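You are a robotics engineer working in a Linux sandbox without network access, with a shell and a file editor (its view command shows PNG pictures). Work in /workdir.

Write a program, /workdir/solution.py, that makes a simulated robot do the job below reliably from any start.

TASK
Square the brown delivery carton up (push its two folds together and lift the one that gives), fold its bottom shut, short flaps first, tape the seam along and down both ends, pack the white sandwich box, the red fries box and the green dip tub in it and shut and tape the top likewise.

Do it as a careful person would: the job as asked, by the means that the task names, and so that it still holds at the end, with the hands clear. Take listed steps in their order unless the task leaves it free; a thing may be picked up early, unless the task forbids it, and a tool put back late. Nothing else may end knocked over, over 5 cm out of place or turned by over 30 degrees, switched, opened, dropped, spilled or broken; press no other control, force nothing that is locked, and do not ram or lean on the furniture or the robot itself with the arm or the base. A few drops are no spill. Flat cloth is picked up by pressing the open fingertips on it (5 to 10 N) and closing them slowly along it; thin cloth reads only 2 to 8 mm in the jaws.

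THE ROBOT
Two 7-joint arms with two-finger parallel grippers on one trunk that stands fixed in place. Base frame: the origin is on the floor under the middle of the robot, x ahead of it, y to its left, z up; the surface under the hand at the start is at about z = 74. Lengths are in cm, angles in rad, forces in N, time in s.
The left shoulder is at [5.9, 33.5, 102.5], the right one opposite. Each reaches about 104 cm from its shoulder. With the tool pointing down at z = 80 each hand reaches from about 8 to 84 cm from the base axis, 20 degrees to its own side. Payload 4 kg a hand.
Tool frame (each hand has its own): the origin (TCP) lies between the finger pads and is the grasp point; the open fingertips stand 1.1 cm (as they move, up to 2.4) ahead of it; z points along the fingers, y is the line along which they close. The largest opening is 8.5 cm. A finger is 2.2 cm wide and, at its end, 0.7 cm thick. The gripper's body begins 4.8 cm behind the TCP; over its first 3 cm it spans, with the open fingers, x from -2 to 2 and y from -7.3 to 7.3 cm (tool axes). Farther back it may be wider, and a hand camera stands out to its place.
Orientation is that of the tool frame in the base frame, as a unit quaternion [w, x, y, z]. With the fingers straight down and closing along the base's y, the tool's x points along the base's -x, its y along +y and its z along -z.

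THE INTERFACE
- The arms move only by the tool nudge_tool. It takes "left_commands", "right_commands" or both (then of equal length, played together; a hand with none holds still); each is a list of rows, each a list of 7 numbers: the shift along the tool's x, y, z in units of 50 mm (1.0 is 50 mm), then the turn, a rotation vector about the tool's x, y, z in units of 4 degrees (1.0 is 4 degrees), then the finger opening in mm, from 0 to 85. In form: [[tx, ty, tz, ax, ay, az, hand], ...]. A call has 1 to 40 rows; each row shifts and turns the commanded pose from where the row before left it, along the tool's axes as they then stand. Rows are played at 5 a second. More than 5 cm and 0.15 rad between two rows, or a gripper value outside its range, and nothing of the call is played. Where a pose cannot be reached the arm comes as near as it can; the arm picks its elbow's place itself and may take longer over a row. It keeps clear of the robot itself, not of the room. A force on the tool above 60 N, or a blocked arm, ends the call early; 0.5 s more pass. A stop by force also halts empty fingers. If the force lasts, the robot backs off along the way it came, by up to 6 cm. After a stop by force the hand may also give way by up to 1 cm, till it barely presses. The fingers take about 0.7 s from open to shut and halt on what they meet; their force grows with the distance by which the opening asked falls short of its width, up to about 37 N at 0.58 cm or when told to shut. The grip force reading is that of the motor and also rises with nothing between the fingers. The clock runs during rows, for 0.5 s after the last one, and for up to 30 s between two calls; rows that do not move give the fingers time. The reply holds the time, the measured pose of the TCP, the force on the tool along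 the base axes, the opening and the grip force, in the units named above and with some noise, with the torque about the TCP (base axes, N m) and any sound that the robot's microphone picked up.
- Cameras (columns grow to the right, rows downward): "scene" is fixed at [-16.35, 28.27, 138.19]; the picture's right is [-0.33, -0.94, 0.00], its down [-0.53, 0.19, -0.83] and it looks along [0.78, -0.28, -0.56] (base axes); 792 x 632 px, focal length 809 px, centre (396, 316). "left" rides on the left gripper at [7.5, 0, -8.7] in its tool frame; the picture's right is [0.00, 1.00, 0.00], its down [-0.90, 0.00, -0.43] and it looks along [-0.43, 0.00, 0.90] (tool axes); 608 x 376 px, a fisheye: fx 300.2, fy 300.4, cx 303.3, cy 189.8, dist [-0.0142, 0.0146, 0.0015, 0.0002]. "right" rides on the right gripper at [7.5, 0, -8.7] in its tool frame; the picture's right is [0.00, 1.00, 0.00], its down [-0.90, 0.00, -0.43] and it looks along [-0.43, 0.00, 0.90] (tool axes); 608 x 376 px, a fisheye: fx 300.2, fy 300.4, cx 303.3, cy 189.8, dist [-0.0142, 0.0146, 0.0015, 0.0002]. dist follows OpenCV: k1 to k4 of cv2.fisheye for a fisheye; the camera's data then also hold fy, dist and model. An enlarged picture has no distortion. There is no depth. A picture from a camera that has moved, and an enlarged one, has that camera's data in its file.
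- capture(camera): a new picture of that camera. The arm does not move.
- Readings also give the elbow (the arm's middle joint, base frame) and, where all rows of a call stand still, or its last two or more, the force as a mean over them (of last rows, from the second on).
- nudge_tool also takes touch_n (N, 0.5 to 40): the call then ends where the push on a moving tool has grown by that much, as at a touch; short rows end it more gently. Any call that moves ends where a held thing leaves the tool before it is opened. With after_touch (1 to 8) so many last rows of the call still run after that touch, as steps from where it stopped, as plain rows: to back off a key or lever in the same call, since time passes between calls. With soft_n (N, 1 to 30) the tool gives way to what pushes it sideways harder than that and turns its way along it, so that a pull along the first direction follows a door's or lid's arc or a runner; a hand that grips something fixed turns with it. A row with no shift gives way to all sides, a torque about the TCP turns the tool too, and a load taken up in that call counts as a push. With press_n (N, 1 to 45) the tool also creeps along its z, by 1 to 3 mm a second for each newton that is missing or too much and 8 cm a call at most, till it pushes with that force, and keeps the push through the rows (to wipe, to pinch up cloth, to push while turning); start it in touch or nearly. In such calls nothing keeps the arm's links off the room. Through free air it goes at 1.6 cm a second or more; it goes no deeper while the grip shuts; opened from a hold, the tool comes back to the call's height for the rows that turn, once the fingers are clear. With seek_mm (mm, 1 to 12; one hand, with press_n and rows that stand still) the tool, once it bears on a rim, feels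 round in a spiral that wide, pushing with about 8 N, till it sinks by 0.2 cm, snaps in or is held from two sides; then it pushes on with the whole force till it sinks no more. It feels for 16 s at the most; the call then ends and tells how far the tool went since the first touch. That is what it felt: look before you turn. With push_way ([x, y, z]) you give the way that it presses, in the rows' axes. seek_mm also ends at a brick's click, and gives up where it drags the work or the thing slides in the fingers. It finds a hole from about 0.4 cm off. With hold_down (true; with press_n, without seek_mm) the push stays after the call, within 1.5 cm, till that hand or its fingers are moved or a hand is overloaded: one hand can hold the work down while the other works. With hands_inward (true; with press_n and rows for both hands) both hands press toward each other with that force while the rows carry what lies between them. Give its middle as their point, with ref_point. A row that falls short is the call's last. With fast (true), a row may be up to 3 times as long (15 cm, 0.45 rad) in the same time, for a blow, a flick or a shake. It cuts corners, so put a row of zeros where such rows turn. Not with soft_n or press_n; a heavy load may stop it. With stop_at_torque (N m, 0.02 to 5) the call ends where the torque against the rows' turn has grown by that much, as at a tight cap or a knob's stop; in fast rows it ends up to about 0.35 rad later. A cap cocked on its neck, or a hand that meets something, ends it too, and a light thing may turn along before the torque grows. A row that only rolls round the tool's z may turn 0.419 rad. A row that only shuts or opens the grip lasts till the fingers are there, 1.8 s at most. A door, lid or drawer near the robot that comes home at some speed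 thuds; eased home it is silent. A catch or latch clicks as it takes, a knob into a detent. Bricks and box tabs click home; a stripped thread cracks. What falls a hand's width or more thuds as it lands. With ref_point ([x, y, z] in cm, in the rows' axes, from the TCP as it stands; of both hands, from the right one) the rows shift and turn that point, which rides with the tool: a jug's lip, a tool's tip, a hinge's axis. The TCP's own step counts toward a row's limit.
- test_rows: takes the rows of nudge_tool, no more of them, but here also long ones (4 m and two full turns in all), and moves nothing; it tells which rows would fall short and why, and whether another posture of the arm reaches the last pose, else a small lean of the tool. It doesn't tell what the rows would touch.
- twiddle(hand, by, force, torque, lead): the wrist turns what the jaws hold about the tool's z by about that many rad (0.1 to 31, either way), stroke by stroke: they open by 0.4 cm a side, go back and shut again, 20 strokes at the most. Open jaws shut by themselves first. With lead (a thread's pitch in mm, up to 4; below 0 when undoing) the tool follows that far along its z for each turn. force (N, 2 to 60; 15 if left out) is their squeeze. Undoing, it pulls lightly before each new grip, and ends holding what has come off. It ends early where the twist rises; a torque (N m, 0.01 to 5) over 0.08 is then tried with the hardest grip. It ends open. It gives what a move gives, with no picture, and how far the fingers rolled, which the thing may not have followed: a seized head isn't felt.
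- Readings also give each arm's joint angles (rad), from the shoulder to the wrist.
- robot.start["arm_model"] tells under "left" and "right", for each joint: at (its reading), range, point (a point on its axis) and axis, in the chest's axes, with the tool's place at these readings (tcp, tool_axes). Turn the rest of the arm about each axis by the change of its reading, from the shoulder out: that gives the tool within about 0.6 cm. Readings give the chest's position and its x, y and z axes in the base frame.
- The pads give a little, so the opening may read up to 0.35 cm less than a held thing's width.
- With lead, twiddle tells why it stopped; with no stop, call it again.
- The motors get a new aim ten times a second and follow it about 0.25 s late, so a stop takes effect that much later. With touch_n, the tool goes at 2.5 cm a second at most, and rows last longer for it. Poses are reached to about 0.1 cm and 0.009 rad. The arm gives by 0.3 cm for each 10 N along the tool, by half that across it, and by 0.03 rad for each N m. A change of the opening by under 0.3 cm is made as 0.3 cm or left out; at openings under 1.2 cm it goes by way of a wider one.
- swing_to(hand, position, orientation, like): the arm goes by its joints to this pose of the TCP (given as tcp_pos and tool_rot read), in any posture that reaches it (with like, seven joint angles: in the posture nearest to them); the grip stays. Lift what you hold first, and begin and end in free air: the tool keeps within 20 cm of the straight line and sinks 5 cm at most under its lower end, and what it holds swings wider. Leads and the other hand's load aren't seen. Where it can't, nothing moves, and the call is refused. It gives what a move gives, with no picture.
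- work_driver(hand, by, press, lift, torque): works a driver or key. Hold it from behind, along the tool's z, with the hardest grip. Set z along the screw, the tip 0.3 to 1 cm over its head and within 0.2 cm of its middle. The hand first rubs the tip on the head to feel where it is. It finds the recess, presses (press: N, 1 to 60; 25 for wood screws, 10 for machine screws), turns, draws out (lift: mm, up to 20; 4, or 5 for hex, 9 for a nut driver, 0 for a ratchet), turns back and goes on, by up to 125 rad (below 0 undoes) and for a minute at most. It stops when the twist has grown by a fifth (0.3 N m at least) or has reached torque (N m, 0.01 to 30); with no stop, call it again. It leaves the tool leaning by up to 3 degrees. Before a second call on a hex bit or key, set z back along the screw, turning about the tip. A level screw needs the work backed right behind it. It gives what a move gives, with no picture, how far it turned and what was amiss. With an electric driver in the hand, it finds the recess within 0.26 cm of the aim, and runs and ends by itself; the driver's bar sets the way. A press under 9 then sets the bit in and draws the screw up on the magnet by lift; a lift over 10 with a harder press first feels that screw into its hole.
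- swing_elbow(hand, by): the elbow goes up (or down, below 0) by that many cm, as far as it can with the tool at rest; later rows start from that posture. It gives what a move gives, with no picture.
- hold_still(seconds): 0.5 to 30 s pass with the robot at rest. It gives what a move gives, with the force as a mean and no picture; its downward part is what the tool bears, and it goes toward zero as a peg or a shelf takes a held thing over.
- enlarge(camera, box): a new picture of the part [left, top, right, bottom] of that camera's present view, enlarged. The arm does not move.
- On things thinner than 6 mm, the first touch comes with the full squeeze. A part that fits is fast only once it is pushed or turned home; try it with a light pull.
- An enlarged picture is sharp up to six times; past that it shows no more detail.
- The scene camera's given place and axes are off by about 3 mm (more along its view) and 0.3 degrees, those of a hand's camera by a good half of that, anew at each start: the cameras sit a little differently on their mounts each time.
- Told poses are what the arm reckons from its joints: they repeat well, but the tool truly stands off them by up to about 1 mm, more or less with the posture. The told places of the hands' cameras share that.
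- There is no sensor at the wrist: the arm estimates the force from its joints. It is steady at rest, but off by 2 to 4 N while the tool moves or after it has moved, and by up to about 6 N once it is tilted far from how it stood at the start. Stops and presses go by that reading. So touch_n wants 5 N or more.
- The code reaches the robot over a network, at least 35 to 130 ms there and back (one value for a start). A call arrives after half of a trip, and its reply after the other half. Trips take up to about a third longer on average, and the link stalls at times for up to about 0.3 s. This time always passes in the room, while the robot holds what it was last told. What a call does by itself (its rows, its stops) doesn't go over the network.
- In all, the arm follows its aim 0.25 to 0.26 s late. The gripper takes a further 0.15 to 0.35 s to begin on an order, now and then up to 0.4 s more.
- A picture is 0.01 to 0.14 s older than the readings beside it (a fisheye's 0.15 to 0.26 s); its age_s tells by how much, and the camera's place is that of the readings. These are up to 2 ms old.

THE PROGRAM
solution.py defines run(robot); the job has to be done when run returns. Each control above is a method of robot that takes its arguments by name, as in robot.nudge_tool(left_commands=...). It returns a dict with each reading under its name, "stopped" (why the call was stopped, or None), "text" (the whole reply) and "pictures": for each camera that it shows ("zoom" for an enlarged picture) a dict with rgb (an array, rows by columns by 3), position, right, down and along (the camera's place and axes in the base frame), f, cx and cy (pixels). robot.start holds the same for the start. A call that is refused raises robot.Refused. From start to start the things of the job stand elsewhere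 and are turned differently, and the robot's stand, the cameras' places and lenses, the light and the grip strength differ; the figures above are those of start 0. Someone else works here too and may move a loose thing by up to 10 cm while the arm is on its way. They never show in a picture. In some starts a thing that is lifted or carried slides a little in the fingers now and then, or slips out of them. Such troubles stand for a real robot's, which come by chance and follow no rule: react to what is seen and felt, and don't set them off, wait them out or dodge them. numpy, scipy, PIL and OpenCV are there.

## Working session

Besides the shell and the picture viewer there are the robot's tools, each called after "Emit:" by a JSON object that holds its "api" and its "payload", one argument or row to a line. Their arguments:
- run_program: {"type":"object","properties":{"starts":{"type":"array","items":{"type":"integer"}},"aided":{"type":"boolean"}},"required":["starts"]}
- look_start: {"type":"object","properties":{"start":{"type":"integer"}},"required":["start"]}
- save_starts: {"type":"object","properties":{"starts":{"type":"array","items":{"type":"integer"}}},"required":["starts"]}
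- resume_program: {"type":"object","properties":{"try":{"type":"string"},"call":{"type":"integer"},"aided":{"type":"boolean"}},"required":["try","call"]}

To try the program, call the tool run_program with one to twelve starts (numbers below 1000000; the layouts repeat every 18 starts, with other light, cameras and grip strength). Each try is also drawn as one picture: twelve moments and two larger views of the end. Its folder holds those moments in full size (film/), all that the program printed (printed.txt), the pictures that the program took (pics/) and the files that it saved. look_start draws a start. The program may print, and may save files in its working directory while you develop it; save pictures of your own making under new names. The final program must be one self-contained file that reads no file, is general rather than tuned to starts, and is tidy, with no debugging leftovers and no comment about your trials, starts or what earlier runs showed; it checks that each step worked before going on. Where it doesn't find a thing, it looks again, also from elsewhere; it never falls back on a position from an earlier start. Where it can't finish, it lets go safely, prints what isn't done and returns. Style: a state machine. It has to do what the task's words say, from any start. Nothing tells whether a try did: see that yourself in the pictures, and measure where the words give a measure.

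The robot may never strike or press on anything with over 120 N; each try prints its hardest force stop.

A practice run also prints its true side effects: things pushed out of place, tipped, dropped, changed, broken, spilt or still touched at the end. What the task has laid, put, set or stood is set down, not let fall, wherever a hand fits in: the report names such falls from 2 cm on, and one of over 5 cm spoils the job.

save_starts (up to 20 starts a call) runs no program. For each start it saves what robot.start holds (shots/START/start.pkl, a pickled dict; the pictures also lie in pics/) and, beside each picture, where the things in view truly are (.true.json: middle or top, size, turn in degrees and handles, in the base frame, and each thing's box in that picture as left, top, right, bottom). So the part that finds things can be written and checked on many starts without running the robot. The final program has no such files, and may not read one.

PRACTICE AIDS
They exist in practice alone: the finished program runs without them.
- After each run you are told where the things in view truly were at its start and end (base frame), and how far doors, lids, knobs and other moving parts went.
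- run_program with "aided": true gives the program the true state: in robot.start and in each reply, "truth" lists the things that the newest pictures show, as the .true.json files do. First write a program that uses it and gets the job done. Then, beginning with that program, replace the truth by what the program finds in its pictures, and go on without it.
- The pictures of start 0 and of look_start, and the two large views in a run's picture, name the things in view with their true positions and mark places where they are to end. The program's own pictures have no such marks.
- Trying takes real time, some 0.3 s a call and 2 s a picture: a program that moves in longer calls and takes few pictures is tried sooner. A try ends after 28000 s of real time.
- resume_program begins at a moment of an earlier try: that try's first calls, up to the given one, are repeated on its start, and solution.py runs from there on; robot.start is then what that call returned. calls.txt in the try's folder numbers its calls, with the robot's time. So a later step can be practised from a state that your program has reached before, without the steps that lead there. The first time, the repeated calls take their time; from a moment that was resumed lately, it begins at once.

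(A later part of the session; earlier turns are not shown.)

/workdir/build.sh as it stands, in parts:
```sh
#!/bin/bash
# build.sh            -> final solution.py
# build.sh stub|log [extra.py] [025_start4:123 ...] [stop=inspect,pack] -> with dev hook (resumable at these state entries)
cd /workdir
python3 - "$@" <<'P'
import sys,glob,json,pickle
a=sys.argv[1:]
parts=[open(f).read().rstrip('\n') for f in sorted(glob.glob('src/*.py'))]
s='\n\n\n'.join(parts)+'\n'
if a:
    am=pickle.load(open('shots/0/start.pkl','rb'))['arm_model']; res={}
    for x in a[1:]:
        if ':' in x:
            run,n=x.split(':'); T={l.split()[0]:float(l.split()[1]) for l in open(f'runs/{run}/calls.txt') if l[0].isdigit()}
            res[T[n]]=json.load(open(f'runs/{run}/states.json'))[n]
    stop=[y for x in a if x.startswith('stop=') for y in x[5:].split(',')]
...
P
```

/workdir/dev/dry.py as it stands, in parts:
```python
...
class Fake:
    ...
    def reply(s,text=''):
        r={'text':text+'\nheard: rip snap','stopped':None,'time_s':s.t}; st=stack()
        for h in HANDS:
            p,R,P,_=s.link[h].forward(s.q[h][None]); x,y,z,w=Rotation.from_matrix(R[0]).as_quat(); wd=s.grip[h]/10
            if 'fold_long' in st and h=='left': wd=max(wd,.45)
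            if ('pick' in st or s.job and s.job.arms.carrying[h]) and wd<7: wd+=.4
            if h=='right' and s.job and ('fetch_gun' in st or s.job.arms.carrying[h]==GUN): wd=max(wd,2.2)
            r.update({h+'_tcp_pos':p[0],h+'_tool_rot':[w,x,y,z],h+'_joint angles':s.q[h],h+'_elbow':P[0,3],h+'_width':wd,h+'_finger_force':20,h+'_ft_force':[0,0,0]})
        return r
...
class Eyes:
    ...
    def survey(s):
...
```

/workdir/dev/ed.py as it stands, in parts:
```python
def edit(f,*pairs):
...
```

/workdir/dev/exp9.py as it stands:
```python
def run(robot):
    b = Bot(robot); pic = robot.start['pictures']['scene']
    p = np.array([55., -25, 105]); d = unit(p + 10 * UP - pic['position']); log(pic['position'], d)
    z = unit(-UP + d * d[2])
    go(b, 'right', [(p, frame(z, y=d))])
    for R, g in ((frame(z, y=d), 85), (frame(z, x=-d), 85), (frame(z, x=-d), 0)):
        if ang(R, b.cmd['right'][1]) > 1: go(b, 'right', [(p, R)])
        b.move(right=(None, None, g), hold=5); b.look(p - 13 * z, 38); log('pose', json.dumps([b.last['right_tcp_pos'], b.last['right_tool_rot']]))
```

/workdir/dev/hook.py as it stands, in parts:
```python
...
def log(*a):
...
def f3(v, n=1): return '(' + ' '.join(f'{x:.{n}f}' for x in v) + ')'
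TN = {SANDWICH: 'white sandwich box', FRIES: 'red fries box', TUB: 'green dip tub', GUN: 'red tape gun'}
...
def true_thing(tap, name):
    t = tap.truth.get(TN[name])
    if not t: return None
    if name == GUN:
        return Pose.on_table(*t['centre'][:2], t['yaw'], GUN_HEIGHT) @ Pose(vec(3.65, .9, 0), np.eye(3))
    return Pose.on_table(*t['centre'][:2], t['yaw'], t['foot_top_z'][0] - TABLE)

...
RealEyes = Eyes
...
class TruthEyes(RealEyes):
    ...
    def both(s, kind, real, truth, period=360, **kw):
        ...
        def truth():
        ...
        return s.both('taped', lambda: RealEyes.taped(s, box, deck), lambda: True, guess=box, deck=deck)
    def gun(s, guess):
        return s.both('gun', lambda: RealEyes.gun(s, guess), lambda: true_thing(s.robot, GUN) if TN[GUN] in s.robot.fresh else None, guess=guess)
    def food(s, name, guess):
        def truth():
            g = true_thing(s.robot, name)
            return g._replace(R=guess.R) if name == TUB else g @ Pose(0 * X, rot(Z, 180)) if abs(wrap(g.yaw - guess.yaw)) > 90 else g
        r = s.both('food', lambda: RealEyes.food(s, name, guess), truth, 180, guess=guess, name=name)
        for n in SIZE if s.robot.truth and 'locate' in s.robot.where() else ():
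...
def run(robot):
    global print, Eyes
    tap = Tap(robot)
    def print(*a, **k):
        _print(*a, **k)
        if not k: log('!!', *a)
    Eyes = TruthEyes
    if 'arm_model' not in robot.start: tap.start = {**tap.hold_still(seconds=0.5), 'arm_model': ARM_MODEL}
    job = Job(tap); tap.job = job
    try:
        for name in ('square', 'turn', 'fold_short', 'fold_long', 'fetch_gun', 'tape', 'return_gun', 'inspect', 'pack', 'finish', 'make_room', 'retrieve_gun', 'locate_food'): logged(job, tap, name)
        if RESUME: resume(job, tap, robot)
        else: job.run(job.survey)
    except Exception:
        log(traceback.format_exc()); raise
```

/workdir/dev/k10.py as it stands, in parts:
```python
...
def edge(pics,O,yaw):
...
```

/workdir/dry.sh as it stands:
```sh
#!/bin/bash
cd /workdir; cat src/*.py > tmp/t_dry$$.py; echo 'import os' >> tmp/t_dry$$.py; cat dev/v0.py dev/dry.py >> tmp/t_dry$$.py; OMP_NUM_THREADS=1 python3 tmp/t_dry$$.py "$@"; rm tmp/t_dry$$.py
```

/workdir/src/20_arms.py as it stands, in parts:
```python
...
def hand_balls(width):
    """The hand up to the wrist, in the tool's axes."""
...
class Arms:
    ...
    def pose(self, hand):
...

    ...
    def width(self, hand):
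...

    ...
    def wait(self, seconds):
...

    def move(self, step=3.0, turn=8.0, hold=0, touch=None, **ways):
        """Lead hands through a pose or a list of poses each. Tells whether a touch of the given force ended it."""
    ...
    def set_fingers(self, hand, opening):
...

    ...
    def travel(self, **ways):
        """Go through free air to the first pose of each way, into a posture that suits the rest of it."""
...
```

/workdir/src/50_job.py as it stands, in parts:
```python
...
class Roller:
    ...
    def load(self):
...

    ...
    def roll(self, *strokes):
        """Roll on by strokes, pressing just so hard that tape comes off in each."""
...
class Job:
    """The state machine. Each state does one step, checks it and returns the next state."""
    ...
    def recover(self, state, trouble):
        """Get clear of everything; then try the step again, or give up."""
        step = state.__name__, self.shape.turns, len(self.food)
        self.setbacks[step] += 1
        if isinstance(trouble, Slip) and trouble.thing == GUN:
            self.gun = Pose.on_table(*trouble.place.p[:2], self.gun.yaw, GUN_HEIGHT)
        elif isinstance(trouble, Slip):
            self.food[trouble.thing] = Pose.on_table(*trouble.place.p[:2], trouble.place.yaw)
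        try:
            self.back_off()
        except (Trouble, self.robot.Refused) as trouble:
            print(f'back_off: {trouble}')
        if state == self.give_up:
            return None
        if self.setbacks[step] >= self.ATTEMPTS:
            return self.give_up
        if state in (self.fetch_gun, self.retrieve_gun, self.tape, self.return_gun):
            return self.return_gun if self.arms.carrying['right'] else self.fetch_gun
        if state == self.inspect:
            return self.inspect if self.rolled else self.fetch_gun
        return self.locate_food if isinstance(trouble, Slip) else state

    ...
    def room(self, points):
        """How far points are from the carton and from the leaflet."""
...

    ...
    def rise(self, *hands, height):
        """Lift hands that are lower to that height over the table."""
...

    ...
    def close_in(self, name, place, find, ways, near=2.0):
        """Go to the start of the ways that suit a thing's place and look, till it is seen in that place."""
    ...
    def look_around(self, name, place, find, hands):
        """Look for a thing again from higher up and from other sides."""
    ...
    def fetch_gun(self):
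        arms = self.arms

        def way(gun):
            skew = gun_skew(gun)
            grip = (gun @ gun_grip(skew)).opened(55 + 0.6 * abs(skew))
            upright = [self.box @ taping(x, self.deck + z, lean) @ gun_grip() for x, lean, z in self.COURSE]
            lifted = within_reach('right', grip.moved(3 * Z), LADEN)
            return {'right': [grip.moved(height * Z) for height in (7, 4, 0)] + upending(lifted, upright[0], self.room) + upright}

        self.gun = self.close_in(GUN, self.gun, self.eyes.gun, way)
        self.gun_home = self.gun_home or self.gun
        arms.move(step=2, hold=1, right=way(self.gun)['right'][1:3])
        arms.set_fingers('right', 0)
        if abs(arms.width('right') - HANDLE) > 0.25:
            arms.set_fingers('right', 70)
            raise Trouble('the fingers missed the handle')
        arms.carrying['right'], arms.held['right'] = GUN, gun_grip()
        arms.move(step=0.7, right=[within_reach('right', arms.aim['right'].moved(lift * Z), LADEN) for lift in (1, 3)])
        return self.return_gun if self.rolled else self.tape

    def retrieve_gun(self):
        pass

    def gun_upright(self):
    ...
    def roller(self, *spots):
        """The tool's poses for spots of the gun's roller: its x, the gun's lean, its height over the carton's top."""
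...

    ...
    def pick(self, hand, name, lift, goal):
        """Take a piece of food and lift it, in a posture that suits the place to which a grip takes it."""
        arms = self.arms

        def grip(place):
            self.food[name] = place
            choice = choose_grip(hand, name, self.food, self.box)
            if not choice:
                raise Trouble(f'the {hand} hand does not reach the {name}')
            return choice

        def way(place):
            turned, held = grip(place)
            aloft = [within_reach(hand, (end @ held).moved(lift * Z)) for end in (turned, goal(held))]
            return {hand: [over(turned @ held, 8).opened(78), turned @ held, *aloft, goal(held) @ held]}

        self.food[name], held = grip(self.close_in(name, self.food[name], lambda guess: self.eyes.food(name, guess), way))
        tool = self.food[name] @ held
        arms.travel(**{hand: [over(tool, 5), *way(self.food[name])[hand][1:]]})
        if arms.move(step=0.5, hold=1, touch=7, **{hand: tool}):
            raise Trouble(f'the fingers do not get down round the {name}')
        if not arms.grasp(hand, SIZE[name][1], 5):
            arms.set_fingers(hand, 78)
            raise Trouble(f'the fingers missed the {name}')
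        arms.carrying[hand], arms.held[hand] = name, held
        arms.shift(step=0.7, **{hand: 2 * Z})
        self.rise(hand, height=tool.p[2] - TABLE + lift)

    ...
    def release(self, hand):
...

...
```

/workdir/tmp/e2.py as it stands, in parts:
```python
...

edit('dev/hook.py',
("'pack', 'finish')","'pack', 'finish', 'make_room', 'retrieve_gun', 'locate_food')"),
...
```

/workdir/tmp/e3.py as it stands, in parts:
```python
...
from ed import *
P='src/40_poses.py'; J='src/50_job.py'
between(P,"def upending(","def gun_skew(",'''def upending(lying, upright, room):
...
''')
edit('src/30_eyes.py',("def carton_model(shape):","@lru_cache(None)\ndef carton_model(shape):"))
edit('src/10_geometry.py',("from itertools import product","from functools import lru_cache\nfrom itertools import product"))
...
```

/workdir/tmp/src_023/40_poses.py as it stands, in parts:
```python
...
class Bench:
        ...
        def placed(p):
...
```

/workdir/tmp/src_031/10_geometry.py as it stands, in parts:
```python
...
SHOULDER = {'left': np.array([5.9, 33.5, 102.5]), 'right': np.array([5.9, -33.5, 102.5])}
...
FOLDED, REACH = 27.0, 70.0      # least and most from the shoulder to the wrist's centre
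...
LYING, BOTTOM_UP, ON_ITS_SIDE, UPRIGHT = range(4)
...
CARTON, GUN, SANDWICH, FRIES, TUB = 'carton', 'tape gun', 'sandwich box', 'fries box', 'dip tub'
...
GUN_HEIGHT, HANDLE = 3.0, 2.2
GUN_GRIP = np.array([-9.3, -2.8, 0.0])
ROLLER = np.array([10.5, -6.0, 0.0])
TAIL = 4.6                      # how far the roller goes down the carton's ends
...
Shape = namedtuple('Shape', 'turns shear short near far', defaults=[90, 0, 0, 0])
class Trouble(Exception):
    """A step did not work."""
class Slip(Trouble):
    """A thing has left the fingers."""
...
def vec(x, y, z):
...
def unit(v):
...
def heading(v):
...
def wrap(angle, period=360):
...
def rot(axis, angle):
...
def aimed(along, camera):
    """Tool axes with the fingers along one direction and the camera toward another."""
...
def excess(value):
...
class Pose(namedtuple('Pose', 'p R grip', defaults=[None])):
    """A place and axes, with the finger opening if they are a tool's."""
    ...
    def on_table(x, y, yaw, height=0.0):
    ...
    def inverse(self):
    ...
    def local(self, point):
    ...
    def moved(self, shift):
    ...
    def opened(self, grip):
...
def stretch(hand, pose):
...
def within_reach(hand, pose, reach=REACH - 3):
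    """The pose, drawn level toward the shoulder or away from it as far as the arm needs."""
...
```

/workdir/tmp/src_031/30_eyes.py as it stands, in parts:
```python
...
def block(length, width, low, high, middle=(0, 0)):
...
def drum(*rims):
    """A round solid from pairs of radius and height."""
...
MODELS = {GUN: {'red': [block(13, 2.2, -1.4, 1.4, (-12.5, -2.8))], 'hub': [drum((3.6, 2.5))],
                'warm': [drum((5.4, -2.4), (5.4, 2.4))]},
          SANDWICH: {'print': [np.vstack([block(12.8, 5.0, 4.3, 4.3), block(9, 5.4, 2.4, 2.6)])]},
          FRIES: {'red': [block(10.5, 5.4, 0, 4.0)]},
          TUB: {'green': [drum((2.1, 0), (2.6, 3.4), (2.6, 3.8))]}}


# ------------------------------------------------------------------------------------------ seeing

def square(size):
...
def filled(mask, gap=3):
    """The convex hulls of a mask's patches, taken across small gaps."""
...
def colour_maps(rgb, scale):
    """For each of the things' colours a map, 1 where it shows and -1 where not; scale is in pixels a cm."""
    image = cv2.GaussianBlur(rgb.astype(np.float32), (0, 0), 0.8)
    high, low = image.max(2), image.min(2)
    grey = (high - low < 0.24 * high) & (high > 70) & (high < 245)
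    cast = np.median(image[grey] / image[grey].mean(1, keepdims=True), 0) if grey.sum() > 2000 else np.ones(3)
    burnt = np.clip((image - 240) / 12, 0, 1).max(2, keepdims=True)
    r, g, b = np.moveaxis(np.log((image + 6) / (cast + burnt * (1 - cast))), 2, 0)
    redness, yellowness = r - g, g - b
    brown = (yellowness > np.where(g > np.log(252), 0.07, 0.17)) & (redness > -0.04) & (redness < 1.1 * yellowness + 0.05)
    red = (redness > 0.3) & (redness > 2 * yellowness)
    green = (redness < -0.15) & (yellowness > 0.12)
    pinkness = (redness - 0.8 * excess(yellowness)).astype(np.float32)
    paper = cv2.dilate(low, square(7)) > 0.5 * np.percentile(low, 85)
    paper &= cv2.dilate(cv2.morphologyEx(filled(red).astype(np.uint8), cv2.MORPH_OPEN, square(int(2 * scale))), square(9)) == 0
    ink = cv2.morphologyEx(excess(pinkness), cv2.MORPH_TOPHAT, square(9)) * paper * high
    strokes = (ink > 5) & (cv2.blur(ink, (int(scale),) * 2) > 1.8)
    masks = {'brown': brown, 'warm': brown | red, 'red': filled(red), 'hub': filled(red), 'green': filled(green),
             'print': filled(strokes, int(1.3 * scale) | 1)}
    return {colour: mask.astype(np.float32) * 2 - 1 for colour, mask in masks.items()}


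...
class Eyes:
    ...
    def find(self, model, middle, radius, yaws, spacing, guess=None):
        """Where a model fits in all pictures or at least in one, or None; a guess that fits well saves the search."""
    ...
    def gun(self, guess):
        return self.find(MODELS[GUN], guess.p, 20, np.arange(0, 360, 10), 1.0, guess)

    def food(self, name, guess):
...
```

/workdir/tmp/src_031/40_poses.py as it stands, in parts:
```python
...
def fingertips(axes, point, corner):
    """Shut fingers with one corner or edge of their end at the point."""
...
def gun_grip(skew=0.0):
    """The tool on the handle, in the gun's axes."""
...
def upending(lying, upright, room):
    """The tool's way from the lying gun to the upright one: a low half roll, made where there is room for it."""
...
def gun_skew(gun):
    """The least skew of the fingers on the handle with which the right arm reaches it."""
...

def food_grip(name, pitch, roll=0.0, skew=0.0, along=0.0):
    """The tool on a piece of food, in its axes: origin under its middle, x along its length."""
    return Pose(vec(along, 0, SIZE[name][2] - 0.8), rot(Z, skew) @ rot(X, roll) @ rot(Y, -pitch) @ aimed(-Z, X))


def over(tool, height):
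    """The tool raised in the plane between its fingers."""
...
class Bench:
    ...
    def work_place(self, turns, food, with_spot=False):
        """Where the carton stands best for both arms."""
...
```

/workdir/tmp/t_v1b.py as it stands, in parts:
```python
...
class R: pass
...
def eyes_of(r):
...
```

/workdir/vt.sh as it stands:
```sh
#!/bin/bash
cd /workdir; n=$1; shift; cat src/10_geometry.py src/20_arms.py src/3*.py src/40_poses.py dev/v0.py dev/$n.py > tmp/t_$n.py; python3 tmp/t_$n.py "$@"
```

```bash
cd /workdir && python3 - <<'P'
import sys; sys.path.insert(0,'dev')
from ed import *
edit('src/10_geometry.py',
("GUN_GRIP = np.array([-9.3, -2.8, 0.0])\n","GUN_GRIP, GUN_END = np.array([-9.3, -2.8, 0.0]), np.array([-16.5, -2.8, 0.0])\n"))
edit('src/30_eyes.py',
("""          TUB: {'green': [drum((2.1, 0), (2.6, 3.4), (2.6, 3.8))]}}
""","""          TUB: {'green': [drum((2.1, 0), (2.6, 3.4), (2.6, 3.8))]}}
# The tape gun on its face, from the handle's end: its white back plate hides most of the roll.
FACE_DOWN = {'red': [block(9, 2.2, -1.9, 0.9, (2, 0))], 'warm': [block(5.6, 2.4, 2.4, 2.4, (16.5, -6.3))],
             'bare': [block(11, 4.5, 2.9, 2.9, (14, -1))]}
"""),
("""masks = {'brown': brown, 'warm': brown | red, 'red': filled(red), 'hub': filled(red), 'green': filled(green),
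             'print': filled(strokes, int(1.3 * scale) | 1)}""",
"""masks = {'brown': brown, 'warm': brown | red, 'bare': ~(brown | red), 'red': filled(red), 'hub': filled(red),
             'green': filled(green), 'print': filled(strokes, int(1.3 * scale) | 1)}"""),
("""        return self.find(MODELS[GUN], guess.p, 20, np.arange(0, 360, 10), 1.0, guess)
""","""        return self.find(MODELS[GUN], guess.p, 30, np.arange(0, 360, 10), 1.0, guess._replace(R=rot(Z, guess.yaw)))

    def overturned_gun(self, guess):
        seen = self.find(FACE_DOWN, guess.p, 40, np.arange(0, 360, 10), 1.0)
        return seen and seen @ Pose(0 * X, rot(X, 180)) @ Pose(-GUN_END, np.eye(3))
"""))
edit('src/40_poses.py',
("""def food_grip(""",'''def face_up(gun):
    return gun.R[2, 2] > 0


def spun(gun, angle):
    return gun._replace(R=rot(Z, angle) @ gun.R)


def overturning(gun):
    """The tool's way from the handle's end of a gun on its face: up about the nose, half round, and down again."""
    end = Pose.on_table(*gun.point(GUN_END)[:2], gun.yaw)
    axes = rot(Y, -35) @ aimed(-Z, X)
    arc = [end @ Pose(vec(27 - 27 * c, 0, 2.4 + 27 * s), axes) for c, s in map(cos_sin, range(0, 67, 11))]
    top = within_reach('right', arc[-1])
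    drawn = top.p - arc[-1].p
    up = [pose.moved(share * drawn) for pose, share in zip(arc, np.linspace(0, 1, len(arc)))]
    down = [pose.moved(drawn + share * (0.7 * Z - 3 * end.R[:, 0])) for pose, share in zip(arc[::-1], np.linspace(0, 1, len(arc)))]
    return up + [top @ Pose(0 * X, rot(Z, 90))], [pose @ Pose(0 * X, rot(Z, 180)) for pose in down]


def beside_handle(gun, turn):
    """Shut fingers on that side of the handle from which they turn the lying gun."""
    point = gun.point(GUN_END + 1.5 * X) + np.sign(turn) * 2.3 * np.cross(Z, gun.R[:, 0]) - 1.2 * Z
    outward = unit((point - SHOULDER['right']) * vec(1, 1, 0))
    tools = [fingertips(aimed(s * outward - c * Z, outward), point, (0, 0)) for c, s in map(cos_sin, range(10, 51, 5))]
    return next((tool for tool in tools if stretch('right', tool) < REACH - 3), tools[-1])


def hindrance(tools, width, room, spare=0):
    """How far poses of the right hand lie out of its reach or in other things."""
    reach = np.array([stretch('right', tool) for tool in tools])
    balls = np.vstack([placed(hand_balls(width), tool) for tool in tools])
    return excess(spare + np.max([*(reach - REACH - 2), *(FOLDED - reach), *(balls[:, 3] - room(balls[:, :3]))]))


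def gun_turn(gun, room):
    """The least turn of the lying gun after which the right hand can take it, or 0 if it can as it is."""
    def taking(turn, spare):
        place = spun(gun, turn)
        return hindrance([place @ gun_grip(gun_skew(place))] if face_up(gun) else sum(overturning(place), []), 5.5, room, spare)

    def pushing_round(turn):
        return hindrance([beside_handle(spun(gun, angle), turn) for angle in np.linspace(-8 * np.sign(turn), turn, 8)], 0, room, 1)

    turns = [turn for turn in range(-240, 241, 15) if turn]
    return min(turns, key=lambda turn: abs(turn) + 20 * taking(turn, 5) + 100 * pushing_round(turn)) if taking(0, 0) else 0


def food_grip('''))
edit('src/50_job.py',
("""        if state in (self.fetch_gun, self.retrieve_gun, self.tape, self.return_gun):
            return self.return_gun if self.arms.carrying['right'] else self.fetch_gun
""","""        if state in (self.fetch_gun, self.tape, self.return_gun, self.turn_gun, self.overturn_gun):
            return self.return_gun if self.arms.carrying['right'] else self.locate_gun
"""),
("""        arms.move(step=2, hold=1, right=way(self.gun)['right'][1:3])
        arms.set_fingers('right', 0)
        if abs(arms.width('right') - HANDLE) > 0.25:
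            arms.set_fingers('right', 70)
            raise Trouble('the fingers missed the handle')
""","""        self.take_handle(way(self.gun)['right'][2])
"""),
("[grip.moved(height * Z) for height in (7, 4, 0)] + upending","[grip.moved(7 * Z), grip] + upending"),
("['right'][2])","['right'][1])"),
("""    def retrieve_gun(self):
        pass
""",'''    def lower(self, hand, tool, name):
        """Bring a hand down beside or round a thing, feeling for anything in its way."""
        if self.arms.move(step=0.5, hold=1, touch=7, **{hand: [over(tool, 5), tool]}):
            raise Trouble(f'the fingers do not get down beside the {name}')

    def take_handle(self, tool):
        self.lower('right', tool, GUN)
        self.arms.set_fingers('right', 0)
        if abs(self.arms.width('right') - HANDLE) > 0.25:
            self.arms.set_fingers('right', 70)
            raise Trouble('the fingers missed the handle')

    def locate_gun(self):
        """See how the gun lies. One that has fallen may have to be turned round or over."""
        self.gun = self.look_around(GUN, self.gun, lambda guess: self.eyes.gun(guess) or self.eyes.overturned_gun(guess), ['right'])
        if gun_turn(self.gun, self.room):
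            return self.turn_gun
        return self.fetch_gun if face_up(self.gun) else self.overturn_gun

    def turn_gun(self):
        """Push the handle round toward the hand."""
        turn = np.clip(gun_turn(self.gun, self.room), -90, 90)
        way = [beside_handle(spun(self.gun, angle), turn) for angle in np.linspace(-8 * np.sign(turn), turn, 10)]
        self.arms.travel(right=[within_reach('right', way[0].moved(9 * Z), REACH), *way])
        self.lower('right', way[0], GUN)
        self.arms.move(step=0.5, touch=15, right=way)
        self.rise('right', height=14)
        return self.locate_gun

    def overturn_gun(self):
        """Stand the gun on its nose by a grip that lets it swivel, roll it half round and lay it on its back."""
        def way(gun):
            up, down = overturning(gun)
            return {'right': [up[0].moved(9 * Z).opened(55), *up, *down]}

        arms = self.arms
        self.gun = self.close_in(GUN, self.gun, self.eyes.overturned_gun, way)
        up, down = overturning(self.gun)
        self.take_handle(up[0])
        arms.set_fingers('right', 10 * HANDLE - 3)
        arms.move(step=1, turn=6, right=up + down[:1])
        arms.move(step=0.5, hold=1, touch=15, right=down)
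        self.release('right')
        self.rise('right', height=14)
        return self.locate_gun
'''),
("""        arms.travel(**{hand: [over(tool, 5), *way(self.food[name])[hand][1:]]})
        if arms.move(step=0.5, hold=1, touch=7, **{hand: tool}):
            raise Trouble(f'the fingers do not get down round the {name}')
""","""        arms.travel(**{hand: [over(tool, 5), *way(self.food[name])[hand][1:]]})
        self.lower(hand, tool, name)
"""))
edit('dev/hook.py',
("'make_room', 'retrieve_gun', 'locate_food')","'make_room', 'locate_gun', 'turn_gun', 'overturn_gun', 'locate_food')"),
("""        return Pose.on_table(*t['centre'][:2], t['yaw'], GUN_HEIGHT) @ Pose(vec(3.65, .9, 0), np.eye(3))""",
"""        return Pose.on_table(*t['centre'][:2], t['yaw'], GUN_HEIGHT) @ Pose(0 * X, rot(X, 180 * (t['tilt'] > 90))) @ Pose(vec(3.65, .9, 0), np.eye(3))"""),
("""    def gun(s, guess):
        return s.both('gun', lambda: RealEyes.gun(s, guess), lambda: true_thing(s.robot, GUN) if TN[GUN] in s.robot.fresh else None, guess=guess)
""","""    def gun(s, guess):
        r = s.both('gun', lambda: RealEyes.gun(s, guess), lambda: true_thing(s.robot, GUN) if TN[GUN] in s.robot.fresh else None, guess=guess)
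        return r if r and face_up(r) else None
    def overturned_gun(s, guess):
        r = s.both('down', lambda: RealEyes.overturned_gun(s, guess), lambda: true_thing(s.robot, GUN) if TN[GUN] in s.robot.fresh else None, guess=guess)
        return r if r and not face_up(r) else None
"""))
P
cat > dev/v23.py <<'P'
for f in sys.argv[1:]:
    r=load(f); e=eyes_of(r); t=r['truth']['red tape gun']
    G=Pose.on_table(*t['centre'][:2],t['yaw'],GUN_HEIGHT)@Pose(0*X,rot(X,180 if t['tilt']>90 else 0))@Pose(vec(3.65,.9,0),np.eye(3))
    g=r['guess'] if os.environ.get('G') else G.moved(vec(8,-9,0))
    t0=time.time(); o=f"{f[5:]} tilt {t['tilt']} {'red tape gun' in r['fresh']}"
    for n in ('gun','overturned_gun'):
        s=getattr(e,n)(g)
        o+=f' | {n[:4]} '+(f'{G.local(s.p)[:2].round(1)} {wrap(s.yaw-G.yaw):.0f}' if s else '-')
    print(o,f'{time.time()-t0:.1f}s')
P
sed -i '1s/^/import os\n/' dev/v23.py; ./vt.sh v23 runs/028_start16/look_04[4-9]*_gun.pkl runs/028_start7/look_01[0-3]*_gun.pkl
```

```text
028_start16/look_0441_gun.pkl tilt 0 True | gun [-0.6 -0.1] -1 | over - 6.8s
028_start16/look_0460_gun.pkl tilt 176 True | gun - | over - 3.8s
028_start16/look_0464_gun.pkl tilt 176 False | gun - | over [0.5 0.8] -0 3.8s
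028_start16/look_0468_gun.pkl tilt 176 False | gun - | over [0.4 0.4] 1 3.4s
028_start16/look_0472_gun.pkl tilt 176 True | gun - | over [0.4 0.5] 1 3.4s
028_start16/look_0480_gun.pkl tilt 176 True | gun - | over - 6.5s
028_start16/look_0484_gun.pkl tilt 176 False | gun - | over [0.3 0.6] 0 3.3s
028_start16/look_0488_gun.pkl tilt 176 False | gun - | over [0.5 0.4] 1 3.4s
028_start16/look_0492_gun.pkl tilt 176 True | gun - | over [0.5 0.3] 1 2.9s
028_start7/look_0101_gun.pkl tilt 0 True | gun [-0.3 -0.3] -1 | over - 3.7s
028_start7/look_0121_gun.pkl tilt 0 True | gun [ 0.2 -0. ] -1 | over [-6.5  0.5] 103 2.7s
028_start7/look_0125_gun.pkl tilt 0 True | gun [-0.3  0.2] -1 | over - 3.4s
028_start7/look_0135_gun.pkl tilt 0 True | gun [-0.3  0.2] -0 | over - 3.8s
```

```bash
cd /workdir && cat > dev/exp17.py <<'P'

# drop the gun at several moments and get it back
DROPS = []
def fold_short(self):
    seed = int(abs(self.robot.start['right_tcp_pos'][0]) * 100)
    DROPS.extend(np.random.default_rng(seed).permutation([4, 6, 7, 8, 8, 9, 10])[:4].tolist())
    return self.fetch_gun
def tape(self):
    arms = self.arms
    self.setbacks.clear()
    if not DROPS or arms.reading['time_s'] > 520: return self.return_gun
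    k = DROPS.pop()
    way = upending(arms.aim['right'], self.box @ self.roller(self.COURSE[0])[0], self.room)
    way += [self.box @ p for p in self.roller((19, -32, -TAIL), (20, 0, 5))]
    arms.move(right=way[:k + 1])
    place = arms.pose('right') @ arms.held['right'].inverse()
    self.release('right'); arms.wait(1)
    log(f'DROP {k} hub{f3(place.p)} local{f3(self.box.local(place.p))} edge {self.bench.edge.local(place.p)[1]:.0f}')
    raise Slip(GUN, place)
_locate = Job.locate_gun
def locate_gun(self):
    try: return _locate(self)
    finally:
        t = self.robot.truth.get(TN[GUN]); c = np.array(t['centre'])
        log(f"LIES {f3(c)} yaw {t['yaw']} tilt {t['tilt']} z {t['foot_top_z']} local{f3(self.box.local(c))} edge {self.bench.edge.local(c)[1]:.0f} far {np.linalg.norm((c - SHOULDER['right'])[:2]):.0f} off {wrap(t['yaw'] - heading(c - SHOULDER['right'])):.0f} fresh {TN[GUN] in self.robot.fresh} turn {gun_turn(self.gun, self.room)}")
        if self.arms.reading['time_s'] > 640: raise SystemExit
Job.fold_short, Job.tape, Job.locate_gun = fold_short, tape, locate_gun
_run = run
def run(robot):
    try: _run(robot)
    except SystemExit: pass
P
./build.sh stub dev/exp17.py stop=inspect && ./dry.sh 2 7 9
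```

```text
2019 lines
== 2  up [37.  3. 12.] 2.2 up [36. -0. 12.] 2.0The carton is packed and taped.
  757s swings 35 113s cpu 15 square l lim 0.2; carry<turn l lim 0.1; fold_long l lim 0.1; set_down<return_gun r risk 54.8
== 7  up [ 43. -21.  12.] 1.3 up [ 39. -19.  12.] 0.9The carton is packed and taped.
  809s swings 39 141s cpu 14 square l strain 0.3; square l sing 0.1; watch<square l swingrisk 1.7; fetch_gun r strain 0.1; tape r sing 0.2; return_gun r sing 0.1; set_down<return_gun r risk 54.8
== 9  up [ 37. -13.  12.] 1.5 up [ 36. -10.  12.] 0.9The carton is packed and taped.
  793s swings 37 128s cpu 14 watch<square l swingrisk 1.2; set_down<return_gun r risk 54.8
```

```bash
cd /workdir && sed '/^for START in/,$d' dev/dry.py > dev/dry2.py && cat >> dev/dry2.py <<'P'
for START in map(int,sys.argv[1:]):
  rng=np.random.default_rng(START)
  for trial in range(5):
    r=Fake(pickle.load(open(f'shots/{START}/start.pkl','rb'))); j=r.job=Job(r); j.survey(); j.shape=Shape(BOTTOM_UP,90,77,38,38); j.box=j.bench.work_place(BOTTOM_UP,j.food)
    g=j.box@Pose(vec(rng.uniform(30,42),rng.uniform(-8,8),3),rot(Z,rng.uniform(0,360))@rot(X,rng.choice([0,180])))
    T=[g]; j.gun=g; j.eyes.gun=lambda g:T[0] if face_up(T[0]) else None; j.eyes.overturned_gun=lambda g:T[0]
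    o=f'{START} far {np.linalg.norm((g.p-SHOULDER["right"])[:2]):.0f} off {wrap(g.yaw-heading(g.p-SHOULDER["right"])):.0f} up {face_up(g)}'
    st=j.locate_gun; t0=time.time()
    try:
      for _ in range(10):
        st=st()
        if st==j.turn_gun: a=gun_turn(j.gun,j.room); o+=f' turn {a}'; T[0]=spun(T[0],np.clip(a,-90,90))
        if st==j.overturn_gun:
            o+=' over'; st=st(); T[0]=T[0]@Pose(GUN_END,rot(X,180))@Pose(-GUN_END,np.eye(3))
        if st==j.tape: break
    except Trouble as e: o+=f' {st.__name__} {e}'
    print(o,f'{r.t:.0f}s cpu {time.time()-t0:.0f}','; '.join(f'{a} {h} {k} {v:.1f}' for (a,h,k),v in r.worst.items() if v>.05),r.notes[:2])
P
sed -i "s/('fetch_gun' in st or/('take_handle' in st or 'fetch_gun' in st or/" dev/dry.py dev/dry2.py; cat src/*.py > tmp/t2.py; echo 'import os' >> tmp/t2.py; cat dev/v0.py dev/dry2.py >> tmp/t2.py; OMP_NUM_THREADS=1 python3 tmp/t2.py 4 0 9 12
```

```text
4 far 77 off -56 up False turn 60 over 101s cpu 3  []
4 far 73 off -120 up True turn 105 turn 15 64s cpu 3  []
4 far 76 off 140 up True turn -90 46s cpu 2  []
4 far 73 off -126 up False turn -165 turn -75 over 115s cpu 4  []
4 far 76 off -58 up False turn 60 over 100s cpu 3  []
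0 far 72 off -38 up True turn 15 39s cpu 2  []
0 far 82 off 162 up True turn -120 45s cpu 2 turn_gun r sing 0.1 []
0 far 76 off -78 up True turn 60 43s cpu 2 fetch_gun r strain 0.1 []
0 far 76 off -50 up False turn 75 over 96s cpu 3 turn_gun r risk 6.6 []
0 far 72 off -101 up True turn 75 46s cpu 2  []
9 far 72 off 170 up False turn -105 over 94s cpu 2  []
9 far 78 off -104 up False turn 120 turn 30 over 118s cpu 4 turn_gun r risk 3.2 []
9 far 69 off 113 up False turn -45 over 87s cpu 2  []
9 far 62 off -112 up True turn 15 turn 90 66s cpu 3  []
9 far 79 off 63 up False over 67s cpu 1  []
12 far 71 off 15 up True 21s cpu 1  []
12 far 63 off -165 up True turn -120 45s cpu 2  []
12 far 69 off -105 up False turn -180 turn -90 over 117s cpu 4  []
12 far 63 off 49 up True 18s cpu 1  []
12 far 66 off 121 up False turn -45 over 87s cpu 2  []
```

Emit:
{"api": "run_program", "payload": {
  "starts": [0,2,4,5,8,11,17,1,7,9,12,14],
  "aided": true
}}

```text
start 0: the program ran to its end; ended at 382 s after 173 calls; force stops 1, the hardest at 60 N; side effects: none; picture: runs/032_start0/film.png
truly, at the start (base frame, cm): brown delivery carton middle [59.9, -4.4, 74.2], turned -61.0 degrees; white sandwich box middle [51.8, 20.3, 77.3], turned -159.0 degrees; brown delivery carton inside top [56.0, -6.5, 82.8], turned -61.0 degrees; red fries box middle [48.7, 29.2, 77.2], turned -164.0 degrees; green dip tub middle [45.8, 37.7, 77.1], turned -161.0 degrees; brown delivery carton front bottom flap middle [51.7, -8.9, 74.2], turned to 0.0 degrees (shut 90.0, open 0.0); brown delivery carton back bottom flap middle [60.0, -23.8, 75.2], turned to 0.0 degrees (shut 90.0, open 0.0); brown delivery carton left bottom flap middle [50.3, -5.7, 74.9], turned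 to 0.0 degrees (shut 90.0, open 0.0); black order board middle [48.9, 28.8, 74.6], turned -161.0 degrees; brown delivery carton back wall middle [68.2, -19.2, 75.2], turned to 178.0 degrees (shut 90.0, open 0.0); brown delivery carton left wall middle [58.2, -1.3, 74.9], turned to 2.0 degrees (shut 90.0, open 0.0); brown delivery carton front top flap middle [68.1, 0.2, 74.2], turned to 0.0 degrees (shut 90.0, open 0.0); brown delivery carton left top flap middle [66.0, 3.1, 74.9], turned to 0.0 degrees (shut 90.0, open 0.0); brown delivery carton back top flap middle [76.4, -14.6, 75.2], turned to 0.0 degrees (shut 90.0, open 0.0)
truly, at the end (base frame, cm): brown delivery carton middle [56.2, -15.7, 87.6], turned -65.0 degrees; white sandwich box middle [52.9, 22.2, 77.3], turned -160.0 degrees; red fries box middle [48.8, 29.3, 77.2], turned -164.0 degrees; green dip tub middle [45.8, 37.8, 77.1], turned -161.0 degrees; red tape gun middle [87.5, -51.7, 78.9], turned 117.0 degrees; brown delivery carton left bottom flap middle [58.8, -0.9, 96.6], turned to 0.0 degrees (shut 90.0, open 0.0); brown delivery carton left wall middle [58.8, -0.9, 87.6], turned to 90.1 degrees (shut 90.0, open 0.0); brown delivery carton back bottom flap middle [71.9, -8.2, 97.0], turned to 0.0 degrees (shut 90.0, open 0.0); brown delivery carton front bottom flap middle [56.2, -15.7, 97.0], turned to 0.0 degrees (shut 90.0, open 0.0); brown delivery carton back wall middle [71.9, -8.2, 87.6], turned to 89.9 degrees (shut 90.0, open 0.0); brown delivery carton left top flap middle [58.8, -0.9, 78.7], turned to -0.0 degrees (shut 90.0, open 0.0); brown delivery carton right bottom flap middle [69.2, -22.9, 96.6], turned to -0.0 degrees (shut 90.0, open 0.0); black order board middle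 [48.9, 28.8, 74.6], turned -161.0 degrees; brown delivery carton right wall middle [69.2, -22.9, 87.6], turned to 90.1 degrees (shut 90.0, open 0.0)
truly, parts that move: brown delivery carton front bottom flap turns from 90 (shut) to 0 (open) degrees: 0 at the start, 0 to 0 on the way, 0 at the end; brown delivery carton back bottom flap turns from 90 (shut) to 0 (open) degrees: 0 at the start, 0 to 0 on the way, 0 at the end; brown delivery carton left bottom flap turns from 90 (shut) to 0 (open) degrees: 0 at the start, 0 to 0 on the way, 0 at the end; brown delivery carton back wall turns from 90 (shut) to 0 (open) degrees: 178 at the start, 45 to 178 on the way, 89.9 at the end; brown delivery carton left wall turns from 90 (shut) to 0 (open) degrees: 2 at the start, 2 to 135 on the way, 90.1 at the end; brown delivery carton front top flap turns from 90 (shut) to 0 (open) degrees: 0 at the start, 0 to 0.5 on the way, 0.5 at the end; brown delivery carton left top flap turns from 90 (shut) to 0 (open) degrees: 0 at the start, 0 to 0 on the way, -0 at the end; brown delivery carton back top flap turns from 90 (shut) to 0 (open) degrees: 0 at the start, 0 to 0 on the way, 0 at the end
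square: an arm was stopped: stopped in row 6 (right hand): the force on the tool passed its limit at 60 N (the readings are from after the stop); the commanded pose is now the measured one
tape: the tape gun slipped out of the fingers
turn_gun: the fingers do not get down beside the tape gun
turn_gun: the fingers do not get down beside the tape gun
turn_gun: the fingers do not get down beside the tape gun
tape: the tape gun slipped out of the fingers
back_off: an arm was stopped: stopped in row 3 (left hand): the arm was blocked (forearm on something outside); the commanded pose is now the measured one
turn_gun: the fingers do not get down beside the tape gun
back_off: an arm was stopped: stopped in row 3 (left hand): the arm was blocked (forearm on something outside); the commanded pose is now the measured one
turn_gun: the fingers do not get down beside the tape gun
back_off: an arm was stopped: stopped in row 3 (left hand): the arm was blocked; the commanded pose is now the measured one
turn_gun: the fingers do not get down beside the tape gun
back_off: an arm was stopped: stopped in row 3 (left hand): the arm was blocked; the commanded pose is now the measured one
turn_gun: the fingers do not get down beside the tape gun
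back_off: an arm was stopped: stopped in row 3 (left hand): the arm was blocked (forearm on something outside); the commanded pose is now the measured one
Not done: taping its bottom, packing it, taping its top

start 2: the program ran to its end; ended at 249 s after 121 calls; force stops 0; side effects: order gun on the floor; picture: runs/032_start2/film.png
truly, at the start (base frame, cm): brown delivery carton middle [62.6, -1.9, 74.2], turned -48.0 degrees; white sandwich box middle [60.5, 31.4, 77.3], turned -74.0 degrees; brown delivery carton inside top [59.3, -4.9, 82.8], turned -48.0 degrees; red fries box middle [51.3, 29.0, 77.2], turned -79.0 degrees; green dip tub middle [42.6, 26.7, 77.1], turned -76.0 degrees; black order board middle [51.8, 29.1, 74.6], turned -76.0 degrees; brown delivery carton left bottom flap middle [53.5, -5.2, 74.9], turned to 0.0 degrees (shut 90.0, open 0.0); brown delivery carton front bottom flap middle [55.6, -8.1, 74.2], turned to 0.0 degrees (shut 90.0, open 0.0); brown delivery carton left wall middle [60.3, 0.7, 74.9], turned to 2.0 degrees (shut 90.0, open 0.0); brown delivery carton back bottom flap middle [66.8, -20.8, 75.2], turned to 0.0 degrees (shut 90.0, open 0.0); brown delivery carton back wall middle [73.9, -14.6, 75.2], turned to 178.0 degrees (shut 90.0, open 0.0); brown delivery carton left top flap middle [67.0, 6.7, 74.9], turned to 0.0 degrees (shut 90.0, open 0.0)
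truly, at the end (base frame, cm): brown delivery carton middle [57.0, -13.3, 87.6], turned -62.0 degrees; white sandwich box middle [60.5, 31.4, 77.3], turned -74.0 degrees; brown delivery carton inside top [64.6, -9.2, 92.1], turned -62.0 degrees; red fries box middle [51.3, 29.0, 77.2], turned -79.0 degrees; green dip tub middle [42.6, 26.7, 77.1], turned -76.0 degrees; brown delivery carton left bottom flap middle [58.9, 1.4, 96.6], turned to -0.0 degrees (shut 90.0, open 0.0); brown delivery carton right bottom flap middle [70.4, -20.1, 96.6], turned to -0.0 degrees (shut 90.0, open 0.0); brown delivery carton left wall middle [58.9, 1.4, 87.6], turned to 89.2 degrees (shut 90.0, open 0.0); brown delivery carton back bottom flap middle [72.4, -5.3, 97.0], turned to 0.0 degrees (shut 90.0, open 0.0); brown delivery carton right wall middle [70.4, -20.1, 87.6], turned to 89.2 degrees (shut 90.0, open 0.0); brown delivery carton front bottom flap middle [57.0, -13.3, 97.0], turned to 0.0 degrees (shut 90.0, open 0.0); brown delivery carton back wall middle [72.4, -5.3, 87.6], turned to 90.8 degrees (shut 90.0, open 0.0); brown delivery carton right top flap middle [70.3, -20.0, 78.7], turned to 1.4 degrees (shut 90.0, open 0.0); brown delivery carton left top flap middle [58.9, 1.4, 78.7], turned to -0.0 degrees (shut 90.0, open 0.0); black order board middle [51.8, 29.1, 74.6], turned -76.0 degrees
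truly, parts that move: brown delivery carton left bottom flap turns from 90 (shut) to 0 (open) degrees: 0 at the start, 0 to 0 on the way, -0 at the end; brown delivery carton front bottom flap turns from 90 (shut) to 0 (open) degrees: 0 at the start, 0 to 0 on the way, 0 at the end; brown delivery carton left wall turns from 90 (shut) to 0 (open) degrees: 2 at the start, 2 to 135 on the way, 89.2 at the end; brown delivery carton back bottom flap turns from 90 (shut) to 0 (open) degrees: 0 at the start, 0 to 0 on the way, 0 at the end; brown delivery carton back wall turns from 90 (shut) to 0 (open) degrees: 178 at the start, 45 to 178 on the way, 90.8 at the end; brown delivery carton left top flap turns from 90 (shut) to 0 (open) degrees: 0 at the start, 0 to 0 on the way, -0 at the end; brown delivery carton back top flap turns from 90 (shut) to 0 (open) degrees: 0 at the start, 0 to 0 on the way, 0 at the end; brown delivery carton front top flap turns from 90 (shut) to 0 (open) degrees: 0 at the start, 0 to 0.5 on the way, 0.5 at the end
tape: the tape gun slipped out of the fingers
locate_gun: the tape gun is not to be seen
locate_gun: the tape gun is not to be seen
locate_gun: the tape gun is not to be seen
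locate_gun: the tape gun is not to be seen
back_off: an arm was stopped: stopped in row 4 (left hand): the arm was blocked (forearm on something outside); the commanded pose is now the measured one
Not done: taping its bottom, packing it, taping its top

start 4: the program crashed; ended at 258 s after 131 calls; force stops 0; side effects: order gun on the floor; picture: runs/032_start4/film.png
truly, at the start (base frame, cm): brown delivery carton middle [60.8, -13.4, 74.2], turned -45.0 degrees; white sandwich box middle [53.7, 12.1, 77.3], turned -58.0 degrees; brown delivery carton inside top [57.7, -16.6, 82.8], turned -45.0 degrees; red fries box middle [45.5, 7.3, 77.2], turned -63.0 degrees; green dip tub middle [37.7, 2.8, 77.1], turned -60.0 degrees; black order board middle [45.9, 7.6, 74.6], turned -60.0 degrees; brown delivery carton left top flap middle [64.7, -4.6, 74.9], turned to 0.0 degrees (shut 90.0, open 0.0); brown delivery carton left wall middle [58.3, -11.0, 74.9], turned to 2.0 degrees (shut 90.0, open 0.0); brown delivery carton left bottom flap middle [52.0, -17.3, 74.9], turned to 0.0 degrees (shut 90.0, open 0.0); brown delivery carton front bottom flap middle [54.2, -20.1, 74.2], turned to 0.0 degrees (shut 90.0, open 0.0); brown delivery carton front top flap middle [67.4, -6.8, 74.2], turned to 0.0 degrees (shut 90.0, open 0.0); brown delivery carton back bottom flap middle [66.2, -32.1, 75.2], turned to 0.0 degrees (shut 90.0, open 0.0); brown delivery carton right bottom flap middle [68.9, -34.3, 74.5], turned to -0.0 degrees (shut 90.0, open 0.0); brown delivery carton back wall middle [72.8, -25.5, 75.2], turned to 178.0 degrees (shut 90.0, open 0.0); brown delivery carton right wall middle [75.3, -28.0, 74.5], turned to 2.0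 degrees (shut 90.0, open 0.0); carton leaflet middle [93.0, 6.7, 87.3], turned -45.0 degrees
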